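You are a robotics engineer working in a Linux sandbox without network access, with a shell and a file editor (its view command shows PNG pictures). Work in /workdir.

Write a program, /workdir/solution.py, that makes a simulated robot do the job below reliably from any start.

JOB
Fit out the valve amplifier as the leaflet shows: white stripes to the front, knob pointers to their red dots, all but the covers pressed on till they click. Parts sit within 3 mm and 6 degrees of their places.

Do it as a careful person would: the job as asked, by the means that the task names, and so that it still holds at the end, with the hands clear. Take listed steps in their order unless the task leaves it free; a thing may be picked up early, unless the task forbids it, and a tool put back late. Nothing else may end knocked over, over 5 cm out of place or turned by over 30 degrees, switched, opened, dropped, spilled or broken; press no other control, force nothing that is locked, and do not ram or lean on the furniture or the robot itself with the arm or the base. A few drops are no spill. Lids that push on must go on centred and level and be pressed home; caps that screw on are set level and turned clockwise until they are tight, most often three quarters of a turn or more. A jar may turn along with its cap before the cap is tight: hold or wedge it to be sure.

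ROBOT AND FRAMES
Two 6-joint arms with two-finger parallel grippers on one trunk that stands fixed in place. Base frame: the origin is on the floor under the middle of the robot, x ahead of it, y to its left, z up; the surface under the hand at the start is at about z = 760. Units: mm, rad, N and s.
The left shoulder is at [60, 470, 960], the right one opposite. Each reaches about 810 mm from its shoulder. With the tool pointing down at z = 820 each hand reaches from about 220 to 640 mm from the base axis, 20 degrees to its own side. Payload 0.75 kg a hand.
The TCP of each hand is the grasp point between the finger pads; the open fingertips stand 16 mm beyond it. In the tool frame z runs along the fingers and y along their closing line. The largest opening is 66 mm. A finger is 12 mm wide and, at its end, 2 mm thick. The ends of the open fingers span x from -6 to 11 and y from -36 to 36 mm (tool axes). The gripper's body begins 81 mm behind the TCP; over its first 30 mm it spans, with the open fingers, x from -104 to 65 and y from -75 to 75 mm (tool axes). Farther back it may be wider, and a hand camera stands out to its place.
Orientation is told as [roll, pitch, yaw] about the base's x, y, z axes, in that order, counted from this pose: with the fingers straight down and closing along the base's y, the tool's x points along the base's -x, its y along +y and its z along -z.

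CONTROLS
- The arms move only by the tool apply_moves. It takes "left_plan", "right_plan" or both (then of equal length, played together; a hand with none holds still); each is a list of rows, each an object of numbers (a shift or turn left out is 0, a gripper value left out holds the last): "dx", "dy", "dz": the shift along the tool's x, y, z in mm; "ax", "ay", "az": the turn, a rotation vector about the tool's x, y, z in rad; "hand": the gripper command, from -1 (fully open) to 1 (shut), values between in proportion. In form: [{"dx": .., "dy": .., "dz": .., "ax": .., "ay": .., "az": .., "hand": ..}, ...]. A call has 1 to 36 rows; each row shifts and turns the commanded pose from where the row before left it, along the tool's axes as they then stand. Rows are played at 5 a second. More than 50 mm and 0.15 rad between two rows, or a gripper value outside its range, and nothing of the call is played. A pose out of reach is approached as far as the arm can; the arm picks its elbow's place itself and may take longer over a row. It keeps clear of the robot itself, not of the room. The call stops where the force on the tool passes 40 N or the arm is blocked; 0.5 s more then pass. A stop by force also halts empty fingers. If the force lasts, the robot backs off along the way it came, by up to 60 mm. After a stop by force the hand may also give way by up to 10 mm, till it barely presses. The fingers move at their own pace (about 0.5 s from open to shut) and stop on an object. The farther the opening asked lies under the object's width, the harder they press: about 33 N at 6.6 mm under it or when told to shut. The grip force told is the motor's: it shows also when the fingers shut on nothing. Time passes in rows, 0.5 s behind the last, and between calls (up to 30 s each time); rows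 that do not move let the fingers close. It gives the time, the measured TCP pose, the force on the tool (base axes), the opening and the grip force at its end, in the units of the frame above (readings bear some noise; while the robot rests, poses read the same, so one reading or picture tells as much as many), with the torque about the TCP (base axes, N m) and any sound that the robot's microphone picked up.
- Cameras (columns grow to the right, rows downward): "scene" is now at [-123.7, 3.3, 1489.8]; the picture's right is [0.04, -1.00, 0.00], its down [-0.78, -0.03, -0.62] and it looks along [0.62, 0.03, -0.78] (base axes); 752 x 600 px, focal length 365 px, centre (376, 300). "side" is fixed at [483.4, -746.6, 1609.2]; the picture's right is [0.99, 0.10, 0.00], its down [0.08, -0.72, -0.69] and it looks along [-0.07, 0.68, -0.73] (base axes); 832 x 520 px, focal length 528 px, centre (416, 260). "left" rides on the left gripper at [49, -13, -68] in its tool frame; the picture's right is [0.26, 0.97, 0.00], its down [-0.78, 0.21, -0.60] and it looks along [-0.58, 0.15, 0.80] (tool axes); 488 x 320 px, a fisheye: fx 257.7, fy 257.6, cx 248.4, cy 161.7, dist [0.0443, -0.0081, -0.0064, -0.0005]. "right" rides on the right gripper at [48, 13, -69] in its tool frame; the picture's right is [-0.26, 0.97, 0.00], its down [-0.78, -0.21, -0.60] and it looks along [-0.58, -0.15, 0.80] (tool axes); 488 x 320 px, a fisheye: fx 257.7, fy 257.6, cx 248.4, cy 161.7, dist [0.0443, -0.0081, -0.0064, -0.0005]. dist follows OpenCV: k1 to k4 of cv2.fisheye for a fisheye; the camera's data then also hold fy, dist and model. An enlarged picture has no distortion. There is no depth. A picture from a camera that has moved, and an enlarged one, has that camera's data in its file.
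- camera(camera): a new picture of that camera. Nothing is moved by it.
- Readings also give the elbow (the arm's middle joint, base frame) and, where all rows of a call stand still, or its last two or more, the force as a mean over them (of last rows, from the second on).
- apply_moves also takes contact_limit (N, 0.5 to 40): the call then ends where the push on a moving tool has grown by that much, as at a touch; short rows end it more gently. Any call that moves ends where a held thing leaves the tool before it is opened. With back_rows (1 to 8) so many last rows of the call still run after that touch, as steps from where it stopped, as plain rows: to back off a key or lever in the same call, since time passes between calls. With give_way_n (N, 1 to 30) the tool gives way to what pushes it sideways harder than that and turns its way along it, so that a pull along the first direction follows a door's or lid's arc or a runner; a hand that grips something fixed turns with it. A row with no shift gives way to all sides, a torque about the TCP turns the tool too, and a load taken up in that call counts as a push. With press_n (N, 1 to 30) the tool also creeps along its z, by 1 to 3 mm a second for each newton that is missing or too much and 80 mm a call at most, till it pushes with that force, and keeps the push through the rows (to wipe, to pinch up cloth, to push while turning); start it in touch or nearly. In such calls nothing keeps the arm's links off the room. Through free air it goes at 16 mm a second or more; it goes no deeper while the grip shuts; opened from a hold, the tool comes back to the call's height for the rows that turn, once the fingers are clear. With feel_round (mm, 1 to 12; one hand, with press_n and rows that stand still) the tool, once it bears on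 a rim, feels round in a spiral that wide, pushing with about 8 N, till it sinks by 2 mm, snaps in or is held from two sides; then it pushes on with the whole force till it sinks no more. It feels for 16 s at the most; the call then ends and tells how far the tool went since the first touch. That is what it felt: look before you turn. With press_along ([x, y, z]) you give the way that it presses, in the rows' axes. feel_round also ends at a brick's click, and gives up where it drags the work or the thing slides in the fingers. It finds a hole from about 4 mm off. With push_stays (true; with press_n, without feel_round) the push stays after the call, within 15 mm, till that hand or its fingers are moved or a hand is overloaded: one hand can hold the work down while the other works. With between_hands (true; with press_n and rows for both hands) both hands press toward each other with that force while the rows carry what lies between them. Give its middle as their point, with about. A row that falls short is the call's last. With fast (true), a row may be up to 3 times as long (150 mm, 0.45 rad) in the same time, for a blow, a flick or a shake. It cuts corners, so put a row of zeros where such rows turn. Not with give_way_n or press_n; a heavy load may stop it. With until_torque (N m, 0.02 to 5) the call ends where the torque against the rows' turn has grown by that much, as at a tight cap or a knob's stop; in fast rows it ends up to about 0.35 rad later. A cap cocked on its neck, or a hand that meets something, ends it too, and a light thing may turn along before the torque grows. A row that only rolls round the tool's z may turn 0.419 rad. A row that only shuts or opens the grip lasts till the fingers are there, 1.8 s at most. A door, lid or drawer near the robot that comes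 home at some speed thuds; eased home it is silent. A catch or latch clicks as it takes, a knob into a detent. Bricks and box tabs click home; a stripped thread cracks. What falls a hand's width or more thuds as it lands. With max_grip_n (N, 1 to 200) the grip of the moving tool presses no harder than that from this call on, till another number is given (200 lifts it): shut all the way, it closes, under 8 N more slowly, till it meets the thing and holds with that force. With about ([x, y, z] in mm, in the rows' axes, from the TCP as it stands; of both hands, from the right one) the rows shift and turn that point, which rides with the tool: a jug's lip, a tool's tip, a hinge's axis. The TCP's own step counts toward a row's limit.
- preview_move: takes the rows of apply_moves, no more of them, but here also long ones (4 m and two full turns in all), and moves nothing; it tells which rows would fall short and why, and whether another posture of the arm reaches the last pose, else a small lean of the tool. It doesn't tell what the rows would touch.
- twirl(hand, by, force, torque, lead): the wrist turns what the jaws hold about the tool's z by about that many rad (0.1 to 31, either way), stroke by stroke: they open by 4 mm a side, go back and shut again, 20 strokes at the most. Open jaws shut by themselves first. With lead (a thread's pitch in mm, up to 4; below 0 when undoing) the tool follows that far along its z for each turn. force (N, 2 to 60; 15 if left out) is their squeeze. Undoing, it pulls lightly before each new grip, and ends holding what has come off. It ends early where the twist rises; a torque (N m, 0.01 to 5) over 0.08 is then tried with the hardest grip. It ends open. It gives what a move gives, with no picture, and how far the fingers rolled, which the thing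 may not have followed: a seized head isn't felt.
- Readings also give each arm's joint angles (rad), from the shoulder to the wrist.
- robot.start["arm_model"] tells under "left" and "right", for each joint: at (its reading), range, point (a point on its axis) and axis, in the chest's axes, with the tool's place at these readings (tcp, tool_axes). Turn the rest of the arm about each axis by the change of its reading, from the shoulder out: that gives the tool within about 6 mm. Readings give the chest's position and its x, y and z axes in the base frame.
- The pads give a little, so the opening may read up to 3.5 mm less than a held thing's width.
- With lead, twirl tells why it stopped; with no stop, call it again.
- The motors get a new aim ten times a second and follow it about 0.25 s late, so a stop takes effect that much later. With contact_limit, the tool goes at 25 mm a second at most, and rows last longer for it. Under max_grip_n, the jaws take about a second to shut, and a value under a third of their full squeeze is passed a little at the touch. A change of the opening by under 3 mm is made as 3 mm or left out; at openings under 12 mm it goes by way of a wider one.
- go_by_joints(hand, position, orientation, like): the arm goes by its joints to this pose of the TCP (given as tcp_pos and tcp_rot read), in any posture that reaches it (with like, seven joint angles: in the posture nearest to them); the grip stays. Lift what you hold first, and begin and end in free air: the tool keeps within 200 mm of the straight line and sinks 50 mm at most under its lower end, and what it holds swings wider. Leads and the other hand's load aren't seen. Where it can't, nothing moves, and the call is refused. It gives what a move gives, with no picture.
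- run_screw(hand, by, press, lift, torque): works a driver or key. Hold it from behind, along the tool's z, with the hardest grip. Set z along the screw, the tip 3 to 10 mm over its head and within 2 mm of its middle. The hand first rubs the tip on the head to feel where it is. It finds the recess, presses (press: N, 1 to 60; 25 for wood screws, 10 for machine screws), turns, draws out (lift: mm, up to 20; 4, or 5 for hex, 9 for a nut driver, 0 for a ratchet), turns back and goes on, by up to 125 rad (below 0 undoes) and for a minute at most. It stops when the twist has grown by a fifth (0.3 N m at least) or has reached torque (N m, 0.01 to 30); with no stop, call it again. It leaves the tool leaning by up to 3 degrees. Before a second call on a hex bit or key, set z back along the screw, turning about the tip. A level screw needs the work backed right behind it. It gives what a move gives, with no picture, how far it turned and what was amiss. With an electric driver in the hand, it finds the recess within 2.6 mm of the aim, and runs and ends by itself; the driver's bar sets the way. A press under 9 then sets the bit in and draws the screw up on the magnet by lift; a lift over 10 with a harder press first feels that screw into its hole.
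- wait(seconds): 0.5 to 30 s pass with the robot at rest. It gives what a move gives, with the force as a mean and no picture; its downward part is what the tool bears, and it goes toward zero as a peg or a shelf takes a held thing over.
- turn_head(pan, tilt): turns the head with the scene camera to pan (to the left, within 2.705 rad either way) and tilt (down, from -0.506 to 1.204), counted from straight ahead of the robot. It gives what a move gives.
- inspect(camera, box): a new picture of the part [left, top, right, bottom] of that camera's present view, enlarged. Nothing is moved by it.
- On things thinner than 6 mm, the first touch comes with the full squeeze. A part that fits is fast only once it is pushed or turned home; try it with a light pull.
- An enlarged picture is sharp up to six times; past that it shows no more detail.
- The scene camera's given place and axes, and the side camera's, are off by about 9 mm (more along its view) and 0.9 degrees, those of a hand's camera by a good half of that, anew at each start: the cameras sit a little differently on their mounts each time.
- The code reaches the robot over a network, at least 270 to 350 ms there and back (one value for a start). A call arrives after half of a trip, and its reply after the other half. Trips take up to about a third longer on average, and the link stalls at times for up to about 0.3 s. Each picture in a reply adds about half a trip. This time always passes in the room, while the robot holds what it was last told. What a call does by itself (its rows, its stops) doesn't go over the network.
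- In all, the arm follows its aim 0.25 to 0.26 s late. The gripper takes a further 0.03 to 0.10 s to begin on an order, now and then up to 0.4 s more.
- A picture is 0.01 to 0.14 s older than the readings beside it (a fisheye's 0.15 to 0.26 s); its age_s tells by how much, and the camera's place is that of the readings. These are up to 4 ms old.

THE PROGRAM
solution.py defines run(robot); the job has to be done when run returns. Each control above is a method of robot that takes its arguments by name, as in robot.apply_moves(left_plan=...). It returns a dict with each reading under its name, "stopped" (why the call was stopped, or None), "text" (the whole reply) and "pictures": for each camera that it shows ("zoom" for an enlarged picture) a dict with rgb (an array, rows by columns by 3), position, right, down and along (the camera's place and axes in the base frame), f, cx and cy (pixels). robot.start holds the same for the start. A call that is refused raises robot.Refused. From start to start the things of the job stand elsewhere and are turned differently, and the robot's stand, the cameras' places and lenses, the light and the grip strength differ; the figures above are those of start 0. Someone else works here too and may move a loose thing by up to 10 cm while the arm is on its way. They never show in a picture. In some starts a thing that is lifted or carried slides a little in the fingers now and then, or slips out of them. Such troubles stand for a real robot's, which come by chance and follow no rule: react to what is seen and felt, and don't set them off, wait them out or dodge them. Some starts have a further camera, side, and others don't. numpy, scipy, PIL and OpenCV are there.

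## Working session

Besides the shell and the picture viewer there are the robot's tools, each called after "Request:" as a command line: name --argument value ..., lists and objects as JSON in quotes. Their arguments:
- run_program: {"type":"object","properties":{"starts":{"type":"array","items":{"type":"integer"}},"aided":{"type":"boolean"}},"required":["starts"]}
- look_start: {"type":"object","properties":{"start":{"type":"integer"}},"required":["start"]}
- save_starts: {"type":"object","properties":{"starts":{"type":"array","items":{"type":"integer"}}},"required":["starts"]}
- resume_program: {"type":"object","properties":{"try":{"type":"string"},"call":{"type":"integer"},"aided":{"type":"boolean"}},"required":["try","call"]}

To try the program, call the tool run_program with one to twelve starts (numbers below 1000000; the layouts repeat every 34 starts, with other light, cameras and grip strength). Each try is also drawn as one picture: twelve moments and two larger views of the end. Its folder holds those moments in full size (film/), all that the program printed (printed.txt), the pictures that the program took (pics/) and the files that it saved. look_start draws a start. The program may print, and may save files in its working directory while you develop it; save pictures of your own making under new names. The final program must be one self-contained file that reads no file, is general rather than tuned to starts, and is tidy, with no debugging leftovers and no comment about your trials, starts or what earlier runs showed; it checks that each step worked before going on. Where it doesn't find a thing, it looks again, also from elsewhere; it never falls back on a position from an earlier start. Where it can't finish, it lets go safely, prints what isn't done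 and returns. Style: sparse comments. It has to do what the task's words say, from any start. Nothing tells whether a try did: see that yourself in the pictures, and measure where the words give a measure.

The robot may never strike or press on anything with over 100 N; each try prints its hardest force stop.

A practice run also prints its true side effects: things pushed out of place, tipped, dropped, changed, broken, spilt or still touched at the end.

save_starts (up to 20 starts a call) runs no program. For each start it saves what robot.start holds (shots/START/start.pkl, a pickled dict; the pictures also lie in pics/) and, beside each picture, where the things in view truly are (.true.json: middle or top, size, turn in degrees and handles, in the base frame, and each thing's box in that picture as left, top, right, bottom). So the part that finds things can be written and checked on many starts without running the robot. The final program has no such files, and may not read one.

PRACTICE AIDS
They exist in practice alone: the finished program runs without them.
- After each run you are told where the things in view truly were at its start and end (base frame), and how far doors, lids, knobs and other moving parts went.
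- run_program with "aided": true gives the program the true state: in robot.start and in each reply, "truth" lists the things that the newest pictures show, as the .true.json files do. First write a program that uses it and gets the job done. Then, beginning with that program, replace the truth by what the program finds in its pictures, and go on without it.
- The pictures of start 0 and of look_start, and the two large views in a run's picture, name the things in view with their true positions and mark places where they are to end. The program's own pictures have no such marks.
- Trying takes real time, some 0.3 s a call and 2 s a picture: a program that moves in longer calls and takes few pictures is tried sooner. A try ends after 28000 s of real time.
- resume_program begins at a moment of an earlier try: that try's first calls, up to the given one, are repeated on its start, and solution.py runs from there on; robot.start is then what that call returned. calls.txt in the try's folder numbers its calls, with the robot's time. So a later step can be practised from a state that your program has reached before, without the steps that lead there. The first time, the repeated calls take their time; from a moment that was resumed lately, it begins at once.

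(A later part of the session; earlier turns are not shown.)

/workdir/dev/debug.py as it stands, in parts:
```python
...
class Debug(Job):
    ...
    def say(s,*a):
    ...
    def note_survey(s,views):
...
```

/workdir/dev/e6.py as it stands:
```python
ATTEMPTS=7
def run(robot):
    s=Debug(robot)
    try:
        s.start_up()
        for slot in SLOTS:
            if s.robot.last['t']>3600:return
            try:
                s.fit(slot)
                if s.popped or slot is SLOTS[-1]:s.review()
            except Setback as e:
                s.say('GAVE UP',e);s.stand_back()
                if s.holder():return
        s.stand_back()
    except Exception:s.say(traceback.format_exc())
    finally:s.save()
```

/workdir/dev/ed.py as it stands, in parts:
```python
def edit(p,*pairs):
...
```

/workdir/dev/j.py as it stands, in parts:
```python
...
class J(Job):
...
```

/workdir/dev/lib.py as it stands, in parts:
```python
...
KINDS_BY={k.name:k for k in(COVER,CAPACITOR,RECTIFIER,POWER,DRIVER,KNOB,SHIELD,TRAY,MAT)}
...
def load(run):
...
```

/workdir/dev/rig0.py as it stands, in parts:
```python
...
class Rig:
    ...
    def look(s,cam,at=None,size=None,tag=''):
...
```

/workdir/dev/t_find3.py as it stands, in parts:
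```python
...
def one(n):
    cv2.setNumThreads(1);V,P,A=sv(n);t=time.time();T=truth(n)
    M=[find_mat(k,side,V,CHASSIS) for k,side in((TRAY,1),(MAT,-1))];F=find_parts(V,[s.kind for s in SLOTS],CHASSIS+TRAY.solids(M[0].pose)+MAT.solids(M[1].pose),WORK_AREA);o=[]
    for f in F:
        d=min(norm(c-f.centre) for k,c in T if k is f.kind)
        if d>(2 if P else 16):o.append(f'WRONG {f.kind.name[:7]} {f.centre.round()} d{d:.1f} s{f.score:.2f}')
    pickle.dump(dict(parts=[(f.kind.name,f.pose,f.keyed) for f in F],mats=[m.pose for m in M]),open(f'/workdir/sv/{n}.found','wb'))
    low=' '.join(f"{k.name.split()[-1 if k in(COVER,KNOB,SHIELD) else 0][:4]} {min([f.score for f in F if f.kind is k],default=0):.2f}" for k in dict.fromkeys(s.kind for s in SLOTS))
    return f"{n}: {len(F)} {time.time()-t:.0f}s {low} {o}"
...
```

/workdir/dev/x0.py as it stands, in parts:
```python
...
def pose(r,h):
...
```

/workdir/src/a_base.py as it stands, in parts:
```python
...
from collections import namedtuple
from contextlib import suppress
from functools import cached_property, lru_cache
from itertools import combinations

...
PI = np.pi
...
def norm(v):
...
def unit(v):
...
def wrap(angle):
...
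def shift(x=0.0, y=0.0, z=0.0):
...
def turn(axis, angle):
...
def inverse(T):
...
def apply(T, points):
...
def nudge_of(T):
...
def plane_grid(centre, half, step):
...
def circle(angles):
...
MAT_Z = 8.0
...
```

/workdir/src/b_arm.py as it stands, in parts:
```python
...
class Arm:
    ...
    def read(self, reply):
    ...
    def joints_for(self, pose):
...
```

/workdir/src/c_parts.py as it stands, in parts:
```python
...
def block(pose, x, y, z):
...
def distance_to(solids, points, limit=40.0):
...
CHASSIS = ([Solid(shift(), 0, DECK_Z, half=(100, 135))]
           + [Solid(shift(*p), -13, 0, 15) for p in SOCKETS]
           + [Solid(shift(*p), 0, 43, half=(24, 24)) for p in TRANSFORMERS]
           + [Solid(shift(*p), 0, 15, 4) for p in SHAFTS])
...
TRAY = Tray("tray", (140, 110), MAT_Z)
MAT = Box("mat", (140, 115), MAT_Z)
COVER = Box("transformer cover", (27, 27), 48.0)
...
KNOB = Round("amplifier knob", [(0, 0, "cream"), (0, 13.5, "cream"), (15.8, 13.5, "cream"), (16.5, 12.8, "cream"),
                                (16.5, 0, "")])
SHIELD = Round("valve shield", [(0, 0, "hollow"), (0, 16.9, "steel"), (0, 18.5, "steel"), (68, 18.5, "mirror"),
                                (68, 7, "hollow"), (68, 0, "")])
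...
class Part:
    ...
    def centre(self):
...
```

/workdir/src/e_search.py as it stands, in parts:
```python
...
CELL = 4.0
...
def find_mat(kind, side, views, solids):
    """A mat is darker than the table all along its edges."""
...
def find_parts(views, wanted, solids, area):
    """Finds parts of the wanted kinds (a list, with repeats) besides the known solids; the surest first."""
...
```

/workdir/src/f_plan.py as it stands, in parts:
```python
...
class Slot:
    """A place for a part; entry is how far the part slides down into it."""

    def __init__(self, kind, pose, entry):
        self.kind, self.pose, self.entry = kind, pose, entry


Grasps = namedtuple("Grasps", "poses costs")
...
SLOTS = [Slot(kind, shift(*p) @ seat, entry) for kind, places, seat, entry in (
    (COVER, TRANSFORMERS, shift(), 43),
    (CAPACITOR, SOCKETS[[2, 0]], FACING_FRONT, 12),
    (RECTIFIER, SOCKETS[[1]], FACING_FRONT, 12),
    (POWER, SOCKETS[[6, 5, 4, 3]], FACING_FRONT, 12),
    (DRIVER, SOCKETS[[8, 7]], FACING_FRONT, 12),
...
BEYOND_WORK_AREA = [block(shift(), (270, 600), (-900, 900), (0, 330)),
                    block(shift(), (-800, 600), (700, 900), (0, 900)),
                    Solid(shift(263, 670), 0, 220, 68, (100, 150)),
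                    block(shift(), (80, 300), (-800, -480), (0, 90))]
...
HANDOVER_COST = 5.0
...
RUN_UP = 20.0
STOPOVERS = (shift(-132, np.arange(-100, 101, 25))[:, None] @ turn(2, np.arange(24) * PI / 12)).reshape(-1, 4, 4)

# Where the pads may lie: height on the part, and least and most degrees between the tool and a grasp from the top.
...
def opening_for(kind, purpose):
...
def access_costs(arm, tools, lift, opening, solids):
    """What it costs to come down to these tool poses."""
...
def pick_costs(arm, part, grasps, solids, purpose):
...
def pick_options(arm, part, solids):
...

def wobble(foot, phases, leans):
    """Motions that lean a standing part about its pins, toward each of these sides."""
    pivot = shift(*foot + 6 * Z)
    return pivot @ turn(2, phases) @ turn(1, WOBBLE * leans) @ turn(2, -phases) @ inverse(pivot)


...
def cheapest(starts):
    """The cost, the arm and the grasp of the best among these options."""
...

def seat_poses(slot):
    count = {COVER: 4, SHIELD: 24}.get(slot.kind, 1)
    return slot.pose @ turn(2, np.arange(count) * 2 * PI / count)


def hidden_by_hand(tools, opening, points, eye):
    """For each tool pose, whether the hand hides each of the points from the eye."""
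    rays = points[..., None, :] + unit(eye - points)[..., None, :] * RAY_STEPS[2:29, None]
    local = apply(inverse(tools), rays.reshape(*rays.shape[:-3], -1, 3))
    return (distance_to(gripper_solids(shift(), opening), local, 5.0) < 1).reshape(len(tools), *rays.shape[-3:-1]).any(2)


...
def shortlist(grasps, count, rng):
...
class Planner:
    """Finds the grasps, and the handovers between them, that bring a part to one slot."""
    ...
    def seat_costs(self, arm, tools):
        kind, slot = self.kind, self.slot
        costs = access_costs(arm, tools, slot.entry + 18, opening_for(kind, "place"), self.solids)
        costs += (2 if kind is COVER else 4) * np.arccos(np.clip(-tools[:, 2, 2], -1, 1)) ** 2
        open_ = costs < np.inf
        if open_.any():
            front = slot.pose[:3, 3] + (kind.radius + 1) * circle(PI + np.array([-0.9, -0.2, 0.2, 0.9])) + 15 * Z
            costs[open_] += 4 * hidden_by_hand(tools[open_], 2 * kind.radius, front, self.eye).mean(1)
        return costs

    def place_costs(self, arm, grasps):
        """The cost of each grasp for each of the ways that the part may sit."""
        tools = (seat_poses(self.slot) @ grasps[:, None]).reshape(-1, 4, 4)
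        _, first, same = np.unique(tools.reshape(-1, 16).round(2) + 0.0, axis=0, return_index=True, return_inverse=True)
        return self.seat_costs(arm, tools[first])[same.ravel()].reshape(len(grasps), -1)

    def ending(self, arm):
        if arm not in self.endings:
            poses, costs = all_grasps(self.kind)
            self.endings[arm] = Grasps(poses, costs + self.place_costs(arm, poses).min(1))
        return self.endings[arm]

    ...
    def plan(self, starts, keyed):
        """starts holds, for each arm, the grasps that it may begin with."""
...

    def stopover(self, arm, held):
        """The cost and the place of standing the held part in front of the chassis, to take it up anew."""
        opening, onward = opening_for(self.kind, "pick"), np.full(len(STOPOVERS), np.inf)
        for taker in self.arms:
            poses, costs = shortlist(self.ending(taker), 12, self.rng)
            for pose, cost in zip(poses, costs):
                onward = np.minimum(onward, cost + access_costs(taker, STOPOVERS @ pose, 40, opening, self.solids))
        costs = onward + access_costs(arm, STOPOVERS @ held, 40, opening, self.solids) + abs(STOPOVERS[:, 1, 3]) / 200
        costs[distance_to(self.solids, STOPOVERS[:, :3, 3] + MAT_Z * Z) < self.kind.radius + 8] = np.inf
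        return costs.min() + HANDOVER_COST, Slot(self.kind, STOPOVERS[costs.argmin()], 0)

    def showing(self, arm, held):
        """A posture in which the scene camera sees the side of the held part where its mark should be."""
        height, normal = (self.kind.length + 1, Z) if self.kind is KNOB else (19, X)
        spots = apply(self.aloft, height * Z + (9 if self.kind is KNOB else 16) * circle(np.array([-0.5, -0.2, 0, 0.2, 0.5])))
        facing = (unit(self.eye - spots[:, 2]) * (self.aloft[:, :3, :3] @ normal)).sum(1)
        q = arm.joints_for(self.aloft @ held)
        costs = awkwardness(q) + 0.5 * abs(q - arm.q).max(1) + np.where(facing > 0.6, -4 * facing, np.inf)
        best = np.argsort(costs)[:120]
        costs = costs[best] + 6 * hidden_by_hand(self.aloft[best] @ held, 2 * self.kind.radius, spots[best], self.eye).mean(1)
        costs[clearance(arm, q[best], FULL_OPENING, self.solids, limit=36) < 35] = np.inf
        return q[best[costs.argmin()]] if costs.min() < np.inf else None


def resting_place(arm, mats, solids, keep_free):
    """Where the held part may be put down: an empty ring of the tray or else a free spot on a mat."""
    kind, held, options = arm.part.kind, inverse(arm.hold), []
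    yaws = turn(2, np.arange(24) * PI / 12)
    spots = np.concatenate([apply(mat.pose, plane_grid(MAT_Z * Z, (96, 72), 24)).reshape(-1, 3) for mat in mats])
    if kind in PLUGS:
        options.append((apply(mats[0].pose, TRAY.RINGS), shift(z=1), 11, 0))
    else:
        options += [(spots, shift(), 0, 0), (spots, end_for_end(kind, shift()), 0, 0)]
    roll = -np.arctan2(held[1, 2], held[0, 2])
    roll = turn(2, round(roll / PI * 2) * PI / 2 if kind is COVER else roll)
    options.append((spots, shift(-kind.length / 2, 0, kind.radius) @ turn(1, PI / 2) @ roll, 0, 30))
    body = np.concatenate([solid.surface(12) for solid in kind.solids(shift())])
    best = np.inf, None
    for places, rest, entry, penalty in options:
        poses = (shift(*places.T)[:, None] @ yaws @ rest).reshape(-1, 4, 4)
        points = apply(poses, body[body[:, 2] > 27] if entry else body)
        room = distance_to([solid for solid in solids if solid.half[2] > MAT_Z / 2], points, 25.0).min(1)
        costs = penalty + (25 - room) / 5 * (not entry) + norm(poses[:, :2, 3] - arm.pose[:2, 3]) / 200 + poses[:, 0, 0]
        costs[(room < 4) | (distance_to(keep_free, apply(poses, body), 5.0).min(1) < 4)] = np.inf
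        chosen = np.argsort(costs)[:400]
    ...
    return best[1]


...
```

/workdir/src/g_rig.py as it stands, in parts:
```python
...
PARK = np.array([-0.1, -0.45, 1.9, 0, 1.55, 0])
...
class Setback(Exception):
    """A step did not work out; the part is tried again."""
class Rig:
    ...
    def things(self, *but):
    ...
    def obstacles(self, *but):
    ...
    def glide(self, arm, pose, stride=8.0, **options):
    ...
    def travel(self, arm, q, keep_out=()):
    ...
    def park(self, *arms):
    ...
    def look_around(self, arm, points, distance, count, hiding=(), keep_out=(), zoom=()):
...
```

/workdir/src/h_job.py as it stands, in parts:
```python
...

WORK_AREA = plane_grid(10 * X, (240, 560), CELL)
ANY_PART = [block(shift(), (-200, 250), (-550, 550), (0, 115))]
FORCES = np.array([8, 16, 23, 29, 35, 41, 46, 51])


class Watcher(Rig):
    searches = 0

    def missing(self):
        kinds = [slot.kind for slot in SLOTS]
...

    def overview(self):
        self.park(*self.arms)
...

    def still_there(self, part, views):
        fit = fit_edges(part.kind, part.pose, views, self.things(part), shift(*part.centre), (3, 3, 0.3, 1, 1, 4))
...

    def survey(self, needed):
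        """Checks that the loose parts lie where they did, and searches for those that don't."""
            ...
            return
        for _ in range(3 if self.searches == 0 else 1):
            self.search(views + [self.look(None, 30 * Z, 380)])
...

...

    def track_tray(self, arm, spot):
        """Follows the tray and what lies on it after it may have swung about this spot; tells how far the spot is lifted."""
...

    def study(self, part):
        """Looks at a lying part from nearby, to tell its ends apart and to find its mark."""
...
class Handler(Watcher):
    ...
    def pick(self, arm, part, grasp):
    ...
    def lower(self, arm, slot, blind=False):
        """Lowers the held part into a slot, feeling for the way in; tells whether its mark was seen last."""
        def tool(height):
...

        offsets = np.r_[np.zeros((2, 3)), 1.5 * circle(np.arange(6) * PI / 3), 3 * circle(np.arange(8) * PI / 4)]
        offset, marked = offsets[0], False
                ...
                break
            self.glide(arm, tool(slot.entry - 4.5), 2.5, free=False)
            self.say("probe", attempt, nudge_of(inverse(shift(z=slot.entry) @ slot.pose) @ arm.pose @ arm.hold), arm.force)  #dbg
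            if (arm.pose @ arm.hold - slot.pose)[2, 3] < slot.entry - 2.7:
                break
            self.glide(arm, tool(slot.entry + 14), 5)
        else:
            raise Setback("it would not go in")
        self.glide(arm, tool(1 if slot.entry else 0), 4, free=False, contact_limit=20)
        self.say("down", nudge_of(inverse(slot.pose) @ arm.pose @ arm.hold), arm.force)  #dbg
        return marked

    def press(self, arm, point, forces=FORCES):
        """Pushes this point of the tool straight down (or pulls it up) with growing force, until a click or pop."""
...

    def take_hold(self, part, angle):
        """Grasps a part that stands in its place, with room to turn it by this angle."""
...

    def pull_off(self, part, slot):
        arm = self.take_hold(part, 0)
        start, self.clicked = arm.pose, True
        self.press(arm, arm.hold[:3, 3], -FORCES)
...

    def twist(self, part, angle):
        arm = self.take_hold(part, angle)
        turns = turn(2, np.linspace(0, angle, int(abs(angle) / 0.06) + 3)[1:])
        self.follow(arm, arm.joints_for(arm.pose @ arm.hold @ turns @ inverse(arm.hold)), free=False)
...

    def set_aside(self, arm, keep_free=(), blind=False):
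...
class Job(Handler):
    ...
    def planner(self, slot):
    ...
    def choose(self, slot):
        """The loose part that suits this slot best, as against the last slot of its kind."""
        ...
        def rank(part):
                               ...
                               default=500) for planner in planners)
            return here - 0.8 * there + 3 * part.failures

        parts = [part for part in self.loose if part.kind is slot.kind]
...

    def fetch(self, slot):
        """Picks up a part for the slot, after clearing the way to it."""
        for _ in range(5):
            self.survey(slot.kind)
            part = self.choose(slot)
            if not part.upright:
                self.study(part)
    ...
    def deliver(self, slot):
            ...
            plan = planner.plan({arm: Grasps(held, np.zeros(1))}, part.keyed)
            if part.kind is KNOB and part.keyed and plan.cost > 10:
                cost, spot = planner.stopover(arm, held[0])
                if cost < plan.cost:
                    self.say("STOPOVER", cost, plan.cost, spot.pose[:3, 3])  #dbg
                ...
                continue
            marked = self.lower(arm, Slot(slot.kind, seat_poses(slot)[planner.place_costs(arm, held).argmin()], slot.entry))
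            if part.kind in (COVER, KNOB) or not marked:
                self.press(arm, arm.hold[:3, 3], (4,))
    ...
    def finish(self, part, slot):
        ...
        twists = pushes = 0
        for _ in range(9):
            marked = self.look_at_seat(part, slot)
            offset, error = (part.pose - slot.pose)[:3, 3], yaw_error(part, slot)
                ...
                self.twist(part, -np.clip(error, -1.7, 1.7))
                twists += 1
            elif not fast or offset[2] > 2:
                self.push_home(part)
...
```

```bash
cd /workdir; sed -i 's/d=np.arange(0,200)/d=np.arange(0,420)/; s/best\[0\]<35/best[0]<20/' /tmp/a.py && python3 /tmp/a.py | grep -v '\[\]$'
cat > /tmp/b.py <<'E'
exec(open('/workdir/dev/j.py').read())
# how far lying parts moved between surveys
out=[]
for r in sorted(glob.glob('/workdir/runs/03[01]*/log.pkl')):
    D=pickle.load(open(r,'rb'))
    for name,a,b,share,count,n in D.get('still',[]):
        k=KINDS_BY[name];d=norm(apply(a,k.length/2*Z)-apply(b,k.length/2*Z))
        if abs(a[2,2])<.85 and count>=50 and (share<.22 or d>3):out.append((r.split('/')[3],name[:9],apply(a,k.length/2*Z).round(),round(float(d),1),round(float(share),2),round(D['log'][n-1]['t'])))
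seen=set()
for o in out:
    key=(o[0],o[1],tuple(o[2]//20))
    if key not in seen:seen.add(key);print(*o)
E
python3 /tmp/b.py
```

```text
[0, 1, 2, 3, 4, 5, 6, 7, 8, 9, 10, 11, 12, 13, 14, 15, 16, 17, 18, 19, 20, 21, 22, 23, 24, 25, 26, 32]
0 ['capacito [-129.  262.   22.] run 12 way [-0.8 -0.6]', 'valve sh [  -9. -393.   27.] run 1 way [-0.14 -0.99]']
1 ['valve sh [-149. -208.   25.] run 0 way [-0.11  0.99]']
3 ['capacito [126. 355.  23.] run 17 way [0.91 0.41]', 'valve sh [   7. -188.   26.] run 9 way [0.29 0.96]']
4 ['valve sh [   3. -170.   27.] run 7 way [-1.    0.09]']
7 ['valve sh [  33. -373.   27.] run 15 way [-0.11 -0.99]', 'driver v [-59. 161.  15.] run 0 way [ 0.12 -0.99]']
9 ['valve sh [  -8. -386.   26.] run 13 way [ 0.08 -1.  ]']
11 ['capacito [123. 372.  23.] run 13 way [1.   0.09]']
12 ['capacito [ 74. 382.  22.] run 11 way [-0.71  0.7 ]']
14 ['capacito [133. 338.  23.] run 7 way [ 0.86 -0.51]', 'power va [-119.  485.   15.] run 0 way [-0.07  1.  ]', 'power va [-16. 182.  23.] run 14 way [-0.53 -0.85]', 'valve sh [ 103. -401.   26.] run 2 way [ 0.39 -0.92]']
15 ['valve sh [  15. -396.   27.] run 8 way [-0.83 -0.56]', 'capacito [-99. 255.  22.] run 19 way [-0.95 -0.32]']
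16 ['capacito [142. 374.  22.] run 11 way [0.59 0.81]', 'driver v [-59. 190.  23.] run 9 way [ 0.19 -0.98]']
19 ['rectifie [ 68. 152.  18.] run 0 way [ 0.01 -1.  ]']
21 ['valve sh [   2. -404.   27.] run 6 way [-0.96 -0.28]']
25 ['rectifie [117. 151.  18.] run 0 way [-0.06 -1.  ]']
26 ['valve sh [ -39. -178.   27.] run 16 way [0.84 0.54]']
030_start114 transform [ 50. 208.  37.] 4.1 0.71 1029
030_start114 capacitor [ 76. 382.  23.] 3.9 0.67 1840
030_start114 capacitor [-30. 285.  24.] 3.1 0.58 1840
030_start117 valve shi [  16. -396.   27.] 3.8 0.57 354
030_start119 valve shi [ -32. -276.   27.] 3.0 0.47 1728
030_start14 valve shi [ 103. -401.   26.] 1.5 0.05 425
030_start19 valve shi [  -8. -324.   27.] 3.1 0.6 316
030_start25 valve shi [  40. -228.   27.] 3.9 0.64 382
030_start7 valve shi [  33. -373.   27.] 3.2 0.76 356
030_start7 capacitor [ 54. 278.  22.] 3.2 0.66 682
030_start7 driver va [-59. 161.  15.] 4.1 0.08 1118
031_start117 valve shi [  15. -396.   27.] 4.1 0.59 347
031_start117 power val [127. 314.  22.] 3.1 0.57 612
031_start136 valve shi [  -9. -393.   27.] 1.0 0.01 606
031_start14 valve shi [ 103. -401.   26.] 1.2 0.05 278
031_start14 power val [-16. 182.  23.] 3.1 0.05 1021
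031_start141 valve shi [ -55. -373.   27.] 4.5 0.16 1501
031_start156 valve shi [  10. -400.   27.] 4.7 0.63 390
031_start157 valve shi [   2. -404.   27.] 3.9 0.7 350
031_start157 capacitor [ 70. 351.  23.] 3.6 0.63 624
031_start158 valve shi [ -27. -192.   27.] 7.7 0.71 354
031_start158 valve shi [  -1. -301.   28.] 3.1 0.62 354
031_start158 capacitor [ 64. 337.  22.] 3.6 0.74 508
031_start160 valve shi [  38. -212.   27.] 3.2 0.74 342
031_start160 valve shi [  33. -321.   27.] 2.0 0.01 1494
031_start162 valve shi [ -39. -178.   27.] 3.2 0.67 301
```

```bash
cd /workdir && cat runs/031_*/notes.txt | grep FINAL | python3 -c "
import sys,re,numpy as np,collections
R=collections.defaultdict(list)
for l in sys.stdin:
    m=re.match(r'\S+ FINAL (.*) (True|False) \[(.*)\] (\S+) (\S+)',l);R[m[1]].append([m[2]=='True',*map(float,m[3].split()),float(m[4]),float(m[5])])
np.set_printoptions(precision=2,suppress=True)
for k,v in R.items():v=np.array(v);print(k,len(v),'min',v.min(0),'max',v.max(0))
"; python3 -c "
import pickle;s=pickle.load(open('/workdir/shots/0/start.pkl','rb'));print(s['arm_model']['right']['range'])"; cat runs/03[01]_*/notes.txt | grep CHECK | python3 -c "
import sys,re,numpy as np,collections
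R=collections.defaultdict(list)
for l in sys.stdin:
    m=re.match(r'\S+ CHECK (.*) (True|False|None) (True|False) \[(.*)\] (\S+)',l);R[m[1],m[3]].append([*map(float,m[4].split()),float(m[5])])
np.set_printoptions(precision=1,suppress=True)
for k,v in sorted(R.items()):v=np.array(v);print(k,len(v),'z',np.percentile(v[:,2],[0,10,50,90,100]),'yaw',np.percentile(abs(v[:,3]),[50,90,100]))
"; cat dev/ed.py
```

```text
transformer cover 16 min [ 0.   -0.2  -0.6  -1.    0.   -0.18] max [ 0.    0.1   0.7   0.2   0.   -0.02]
capacitor 16 min [ 0.    0.   -0.1   0.5  -1.15 -0.2 ] max [ 0.    0.1   0.1   0.8   0.63 -0.05]
rectifier valve 8 min [ 0.    0.    0.    0.9  -0.48 -0.08] max [0.   0.1  0.1  1.2  1.83 0.1 ]
power valve 32 min [ 0.    0.   -0.1   0.8  -1.39 -0.21] max [0.   0.1  0.1  1.4  0.81 0.05]
amplifier knob 24 min [ 0.    0.   -0.1   0.3  -2.25 -0.2 ] max [0.   0.1  0.2  0.8  1.8  0.01]
valve shield 16 min [ 0.    0.   -0.   -0.5   0.   -0.06] max [0.   0.1  0.2  0.1  0.   0.02]
[[-3.05433, 3.05433], [-1.81514, 1.22173], [0.0, 0.0], [0.03491, 3.10669], [-3.05433, 3.05433], [-1.8326, 2.19911], [-3.05433, 3.05433]]
('amplifier knob', 'False') 34 z [1.2 1.4 1.8 2.1 2.2] yaw [1.1 2.  2.5]
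('amplifier knob', 'True') 103 z [-0.7 -0.2  0.6  0.7  1. ] yaw [2.1 7.2 7.3]
('capacitor', 'False') 3 z [1.7 1.7 1.8 2.  2.1] yaw [0.7 0.8 0.8]
('capacitor', 'True') 40 z [0.6 0.7 0.8 0.9 0.9] yaw [0.4 0.8 1.2]
('driver valve', 'False') 1 z [2.2 2.2 2.2 2.2 2.2] yaw [1.2 1.2 1.2]
('driver valve', 'True') 38 z [0.6 0.7 0.9 1.1 1.3] yaw [0.3 0.7 2.9]
('power valve', 'False') 2 z [1.5 1.6 1.8 1.9 2. ] yaw [0.2 0.3 0.3]
('power valve', 'True') 77 z [0.7 0.9 1.  1.2 1.5] yaw [0.4 1.  1.6]
('rectifier valve', 'True') 20 z [0.8 0.9 1.  1.2 1.2] yaw [0.3 0.6 1.8]
('transformer cover', 'False') 39 z [-1.9 -1.5 -0.8 -0.2  0.3] yaw [0. 0. 0.]
('valve shield', 'True') 33 z [-1.1 -0.5 -0.3 -0.2  0.1] yaw [0. 0. 0.]
def edit(p,*pairs):
    p=p if p.startswith('/') else '/workdir/src/'+p;s=open(p).read()
    for a,b in pairs:
        if isinstance(a,tuple):i=s.index(a[0]);j=s.index(a[1],i+1) if a[1] else len(s);s=s[:i]+b+s[j:]
        else:assert s.count(a)==1,(a,s.count(a));s=s.replace(a,b)
    open(p,'w').write(s)
```

```bash
cd /workdir && python3 - <<'E'
exec(open('dev/ed.py').read())
edit('f_plan.py',
('''    """A place for a part; entry is how far the part slides down into it."""

    def __init__(self, kind, pose, entry):
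        self.kind, self.pose, self.entry = kind, pose, entry
''','''    """A place for a part; entry is how far the part slides down into it."""

    def __init__(self, kind, pose, entry):
        self.kind, self.pose, self.entry = kind, pose, entry
        self.missed_by = []
'''),
('''STOPOVERS = (shift(-132, np.arange(-100, 101, 25))[:, None] @ turn(2, np.arange(24) * PI / 12)).reshape(-1, 4, 4)
''','''YAWS = wrap(np.arange(24) * PI / 12)
IN_FRONT = np.array([[-132, y, 0] for y in range(-100, 101, 25)])
'''),
('''def wobble(foot, phases, leans):''','''def teetering(part, mats):
    """Whether the part lies so near a mat's edge that a jolt would roll it off."""
    if part.upright or part.kind is COVER or part.centre[2] < part.kind.radius + MAT_Z / 2:
        return False
    under = part.centre * [1, 1, 0] + MAT_Z / 2 * Z + np.array([[9], [-9]]) * unit(np.cross(part.pose[:3, 2], Z))
    return distance_to([mat.solids()[0] for mat in mats], under).max() > 0


def wobble(foot, phases, leans):'''),
(('def seat_poses(slot):','def hidden_by_hand'),'''def seatings(slot):
    """The ways to set a part down in its slot, and their costs: a knob may be turned right afterward."""
    yaws = {COVER: YAWS[::6], SHIELD: YAWS, KNOB: YAWS}.get(slot.kind, YAWS[:1])
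    return slot.pose @ turn(2, yaws), (slot.kind is KNOB) * (1.5 * (yaws != 0) + 3 * abs(yaws))


def once_each(costs, tools):
    """Works out the costs of an array of tool poses of which many are the same."""
    flat = tools.reshape(-1, 4, 4)
    _, first, same = np.unique(flat.reshape(-1, 16).round(2) + 0.0, axis=0, return_index=True, return_inverse=True)
    return costs(flat[first])[same.ravel()].reshape(tools.shape[:-2])


def mat_spots(mats, step):
    return np.concatenate([apply(mat.pose, plane_grid(MAT_Z * Z, (96, 72), step)).reshape(-1, 3) for mat in mats])


'''),
('''        costs += (2 if kind is COVER else 4) * np.arccos(np.clip(-tools[:, 2, 2], -1, 1)) ** 2
''','''        costs += (2 if kind is COVER else 4) * np.arccos(np.clip(-tools[:, 2, 2], -1, 1)) ** 2
        costs += np.maximum(0.9 - arm.joints_for(tools)[:, 2], 0) / 0.04 + 15 * slot.missed_by.count(arm)
'''),
(('''        tools = (seat_poses(self.slot) @ grasps[:, None]).reshape(-1, 4, 4)''','''
    def ending'''),'''        poses, costs = seatings(self.slot)
        return costs + once_each(partial(self.seat_costs, arm), poses @ grasps[:, None])
'''),
(('    def stopover(self, arm, held):','    def showing'),'''    def stopover(self, arm, held, mats):
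        """The cost and the place of standing the held part somewhere free, to take it up anew."""
        spots = np.r_[IN_FRONT, mat_spots(mats, 32)]
        spots = spots[distance_to(self.solids, spots * [1, 1, 0] + 2 * (MAT_Z + spots[:, 2:]) * Z * 0.5 + MAT_Z * Z * (spots[:, 2:] > 0)) > 0]
        return spots

'''),
('''    yaws = turn(2, np.arange(24) * PI / 12)
    spots = np.concatenate([apply(mat.pose, plane_grid(MAT_Z * Z, (96, 72), 24)).reshape(-1, 3) for mat in mats])
''','''    spots = mat_spots(mats, 24)
'''),
('''(shift(*places.T)[:, None] @ yaws @ rest)''','''(shift(*places.T)[:, None] @ turn(2, YAWS) @ rest)'''),
)
edit('f_plan.py',(('    def stopover(self, arm, held, mats):','    def showing'),'''    def stopover(self, arm, held, mats):
        """The cost and the place of standing the held part somewhere free, to take it up anew."""
        def access(hand, tools):
            return access_costs(hand, tools, 40, opening_for(self.kind, "pick"), self.solids) + 1.5 * (1 + tools[:, 2, 2])

        spots = np.r_[IN_FRONT, mat_spots(mats, 32)]
        around = spots[:, None] + (self.kind.radius + 8) * circle(YAWS) + 3 * Z
        stops = (shift(*spots[distance_to(self.solids, around).min(1) > 0].T)[:, None] @ turn(2, YAWS)).reshape(-1, 4, 4)
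        costs = access(arm, stops @ held) + norm(stops[:, :2, 3] - self.slot.pose[:2, 3]) / 200
        stops, costs = stops[costs < 8], costs[costs < 8]
        onward = np.full(len(stops), np.inf)
        for taker in self.arms:
            poses, endings = shortlist(self.ending(taker), 150, self.rng)
            if len(poses) and len(stops):
                onward = np.minimum(onward, (endings + once_each(partial(access, taker), stops[:, None] @ poses)).min(1))
        if not len(stops):
            return np.inf, None
        return (costs + onward).min() + HANDOVER_COST, Slot(self.kind, stops[(costs + onward).argmin()], 0)

'''))
edit('a_base.py',('from functools import cached_property, lru_cache','from functools import cached_property, lru_cache, partial'))
edit('h_job.py',
('''WORK_AREA = plane_grid(10 * X, (240, 560), CELL)
ANY_PART = [block(shift(), (-200, 250), (-550, 550), (0, 115))]
''','''# How far to either side the searches look, one after the other: the mats, beyond them, the mats, round the chassis.
SEARCH_ZONES = (290, 500, 290, 120)
ANY_PART = [block(shift(), (-200, 250), (-650, 650), (0, 115))]
'''),
(('class Watcher(Rig):','    def missing'),'class Watcher(Rig):\n'),
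(('    def overview(self):','    def still_there'),'''    def overview(self, zone=300):
        self.park(*self.arms)
        return [self.look(None, np.array([10, y, 30.0]), 380) for y in (zone, -zone)]

'''),
(('        for _ in range(3 if self.searches == 0 else 1):','    def track_tray'),'''        for zone in SEARCH_ZONES:
            self.search(zone)
            if not self.missing():
                break

    def search(self, zone):
        views = self.overview(zone) + [self.look(None, 30 * Z, 380)]
        for arm in self.arms:
            ground = plane_grid(np.array([0, zone * arm.side, 30]), (175 if zone < 200 else 140, 140), 35).reshape(-1, 3)
            ground = ground[distance_to(CHASSIS, ground) > 0]
            views += self.look_around(arm, ground, 260, 8, self.things(), ANY_PART)
            self.travel(arm, PARK, ANY_PART)
        if zone == SEARCH_ZONES[0]:
            self.mats = [Part(kind, find_mat(kind, side, views, self.things(*self.mats)).pose) for kind, side in ((TRAY, 1), (MAT, -1))]
        self.loose += find_parts(views, self.missing(), self.things(), plane_grid(10 * X, (240, zone + 270), CELL))
        self.note_survey(views)  #dbg

'''),
(('''            self.glide(arm, tool(slot.entry - 4.5), 2.5, free=False)''','''        self.glide(arm, tool(1 if slot.entry else 0)'''),'''            self.glide(arm, tool(slot.entry - 4.5), 2.5, free=False)
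            self.say("probe", attempt, nudge_of(inverse(shift(z=slot.entry) @ slot.pose) @ arm.pose @ arm.hold), arm.force)  #dbg
            if not sunk():
                self.press(arm, arm.hold[:3, 3], (3,))
            if sunk():
                break
            self.glide(arm, tool(slot.entry + 14), 5)
        else:
            slot.missed_by.append(arm)
            raise Setback("it would not go in")
'''),
('''        offsets = np.r_[np.zeros((2, 3)), 1.5''','''        def sunk():
            return (arm.pose @ arm.hold - slot.pose)[2, 3] < slot.entry - 2.7

        offsets = np.r_[np.zeros((2, 3)), 1.5'''),
(('    def take_hold(self, part, angle):','    def pull_off'),'''    def take_hold(self, part, wanted):
        """Grasps a part that stands in its place; tells the arm, and how much of the wanted turn it has room for."""
        solids = self.obstacles(part)
        options = {arm: pick_options(arm, part, solids) for arm in self.arms}
        for angle in wanted * 0.7 ** np.arange(6):
            choices = []
            for arm, (poses, costs) in options.items():
                costs = costs + 10 * (1 + poses[:, 2, 2])
                for share in (0.25, 0.5, 0.75, 1):
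                    turned = turn(2, share * angle) @ poses
                    costs += pick_costs(arm, part, turned, solids, "place") / 4
                    costs[abs(arm.joints_for(part.pose @ turned) - arm.joints_for(part.pose @ poses)).max(1) > 2.5] = np.inf
                choices += [(cost, arm, pose) for cost, pose in zip(costs, poses) if cost < np.inf]
            if choices:
                _, arm, grasp = min(choices, key=lambda choice: choice[0])
                self.grasp(arm, part, grasp)
                return arm, angle
        raise Setback("there is no room to turn it")

'''),
('''        arm = self.take_hold(part, 0)
''','''        arm, _ = self.take_hold(part, 0)
'''),
('''        arm = self.take_hold(part, angle)
''','''        arm, angle = self.take_hold(part, angle)
        self.say("TWIST", arm.name, np.degrees(angle))  #dbg
'''),
('''            return here - 0.8 * there + 3 * part.failures
''','''            return here - 0.8 * there + 3 * part.failures - 10 * teetering(part, self.mats)
'''),
('''    def fetch(self, slot):
        """Picks up a part for the slot, after clearing the way to it."""
        for _ in range(5):
            self.survey(slot.kind)
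            part = self.choose(slot)
''','''    def secure(self, wanted):
        """Moves a part that would roll off the mat as the wanted one is taken; tells whether there was one."""
        for part in self.loose:
            beside = part is not wanted and part.centre[1] * wanted.centre[1] > 0
            if beside and part.failures < 2 and teetering(part, self.mats) and self.options(part):
                part.failures += 1
                self.say("SECURE", part.kind.name, part.centre)  #dbg
                self.study(part)
                if starts := self.options(part):
                    _, arm, grasp = cheapest(starts)
                    self.pick(arm, part, grasp)
                    self.set_aside(arm)
                return True
        return False

    def fetch(self, slot):
        """Picks up a part for the slot, after clearing the way to it."""
        for _ in range(7):
            self.survey(slot.kind)
            part = self.choose(slot)
            if self.secure(part):
                continue
'''),
('''            if part.kind is KNOB and part.keyed and plan.cost > 10:
                cost, spot = planner.stopover(arm, held[0])
''','''            if part.kind is KNOB and part.keyed and plan.cost > 10:
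                cost, spot = planner.stopover(arm, held[0], self.mats)
'''),
('''            marked = self.lower(arm, Slot(slot.kind, seat_poses(slot)[planner.place_costs(arm, held).argmin()], slot.entry))
''','''            seat = copy(slot)
            seat.pose = seatings(slot)[0][planner.place_costs(arm, held).argmin()]
            marked = self.lower(arm, seat)
'''),
('''        for _ in range(9):
            marked = self.look_at_seat''','''        for _ in range(14):
            marked = self.look_at_seat'''),
('''                twists += 1
''','''                twists += abs(error) < 0.3
'''),
)
edit('a_base.py',('from contextlib import suppress\n','from contextlib import suppress\nfrom copy import copy\n'))
E
grep -n "searches\|WORK_AREA\b\|seat_poses\|STOPOVERS" src/*.py dev/debug.py dev/e6.py | grep -v BEYOND
sed -i 's/WORK_AREA/plane_grid(10*X,(240,560),CELL)/' dev/t_find3.py
sh b.sh; cat > /tmp/a.py <<'E'
exec(open('/workdir/dev/j.py').read())
D=load('031_start14')
f=D['fits'][80]
parts=[Part(KINDS_BY[n],T) for n,T in f['others']]
S=CHASSIS+[s for p in parts for s in p.solids()]+BEYOND_WORK_AREA
e=D['log'][f['views'][0]];T=e['tools'][1]
held=inverse(f['pose'])@T
for sl in [s for s in SLOTS if s.kind is KNOB][1:]:
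    P=Planner(D['A'],sl,S,D['log'][0]['pose'][:3,3],np.random.default_rng(0));t=time.time()
    a=D['A'][1];pl=P.plan({a:Grasps(held[None],np.zeros(1))},True);print(pl.cost,len(pl.grasps),time.time()-t)
    c,sp=P.stopover(a,held,parts[-2:]);print(c,sp.pose[:3,3],time.time()-t)
for r in('031_start14','031_start136','031_start157','031_start117'):
    D=load(r);j=J(D,D['surveys'][0])
    for p in j.loose:
        if teetering(p,j.mats):
            st=j.options(p);c,arm,g=cheapest(st);j.loose.remove(p);arm.part=p;arm.hold=inverse(g);arm.q=arm.joints_for(p.pose@g)
            t=time.time();sl=resting_place(arm,j.mats,j.obstacles(),());j.loose.insert(0,p)
            print(r,p.kind.name,p.centre,c,arm.name,'->',sl and (apply(sl.pose,p.kind.length/2*Z),sl.pose[:3,2]),time.time()-t);arm.part=None
E
python3 /tmp/a.py
```

```text
src/h_job.py:3:# How far to either side the searches look, one after the other: the mats, beyond them, the mats, round the chassis.
src/h_job.py:30:        """Checks that the loose parts lie where they did, and searches for those that don't."""
33.582608646578535 3 0.6487352848052979
17.90374380297509 [-132. -100.    0.] 1.0386135578155518
19.81639158990666 3 0.43430161476135254
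13.917401373443722 [ -88.64 -226.87    8.28] 1.6242761611938477
031_start14 capacitor [133.3  337.89  22.93] 1.9896134264762215 left -> (array([-49.37, 256.02,  23.46]), array([0.5 , 0.87, 0.  ])) 0.16847848892211914
031_start14 valve shield [ 103.   -401.02   26.11] 0.9091149786675575 right -> (array([   9.31, -360.98,   26.66]), array([0.26, 0.97, 0.  ])) 0.41663408279418945
031_start136 valve shield [  -8.61 -393.3    27.11] 1.817957973093698e-05 right -> (array([ -21.02, -351.66,   26.17]), array([0., 1., 0.])) 0.4680140018463135
031_start157 valve shield [   1.56 -403.68   27.13] 1.6329463781161735e-08 right -> (array([   2.19, -362.76,   26.71]), array([0., 1., 0.])) 0.44103097915649414
031_start117 valve shield [  15.26 -396.2    26.94] 1.6775598251361767e-05 right -> (array([   0.46, -357.24,   26.72]), array([-0.26,  0.97,  0.  ])) 0.3021869659423828
```

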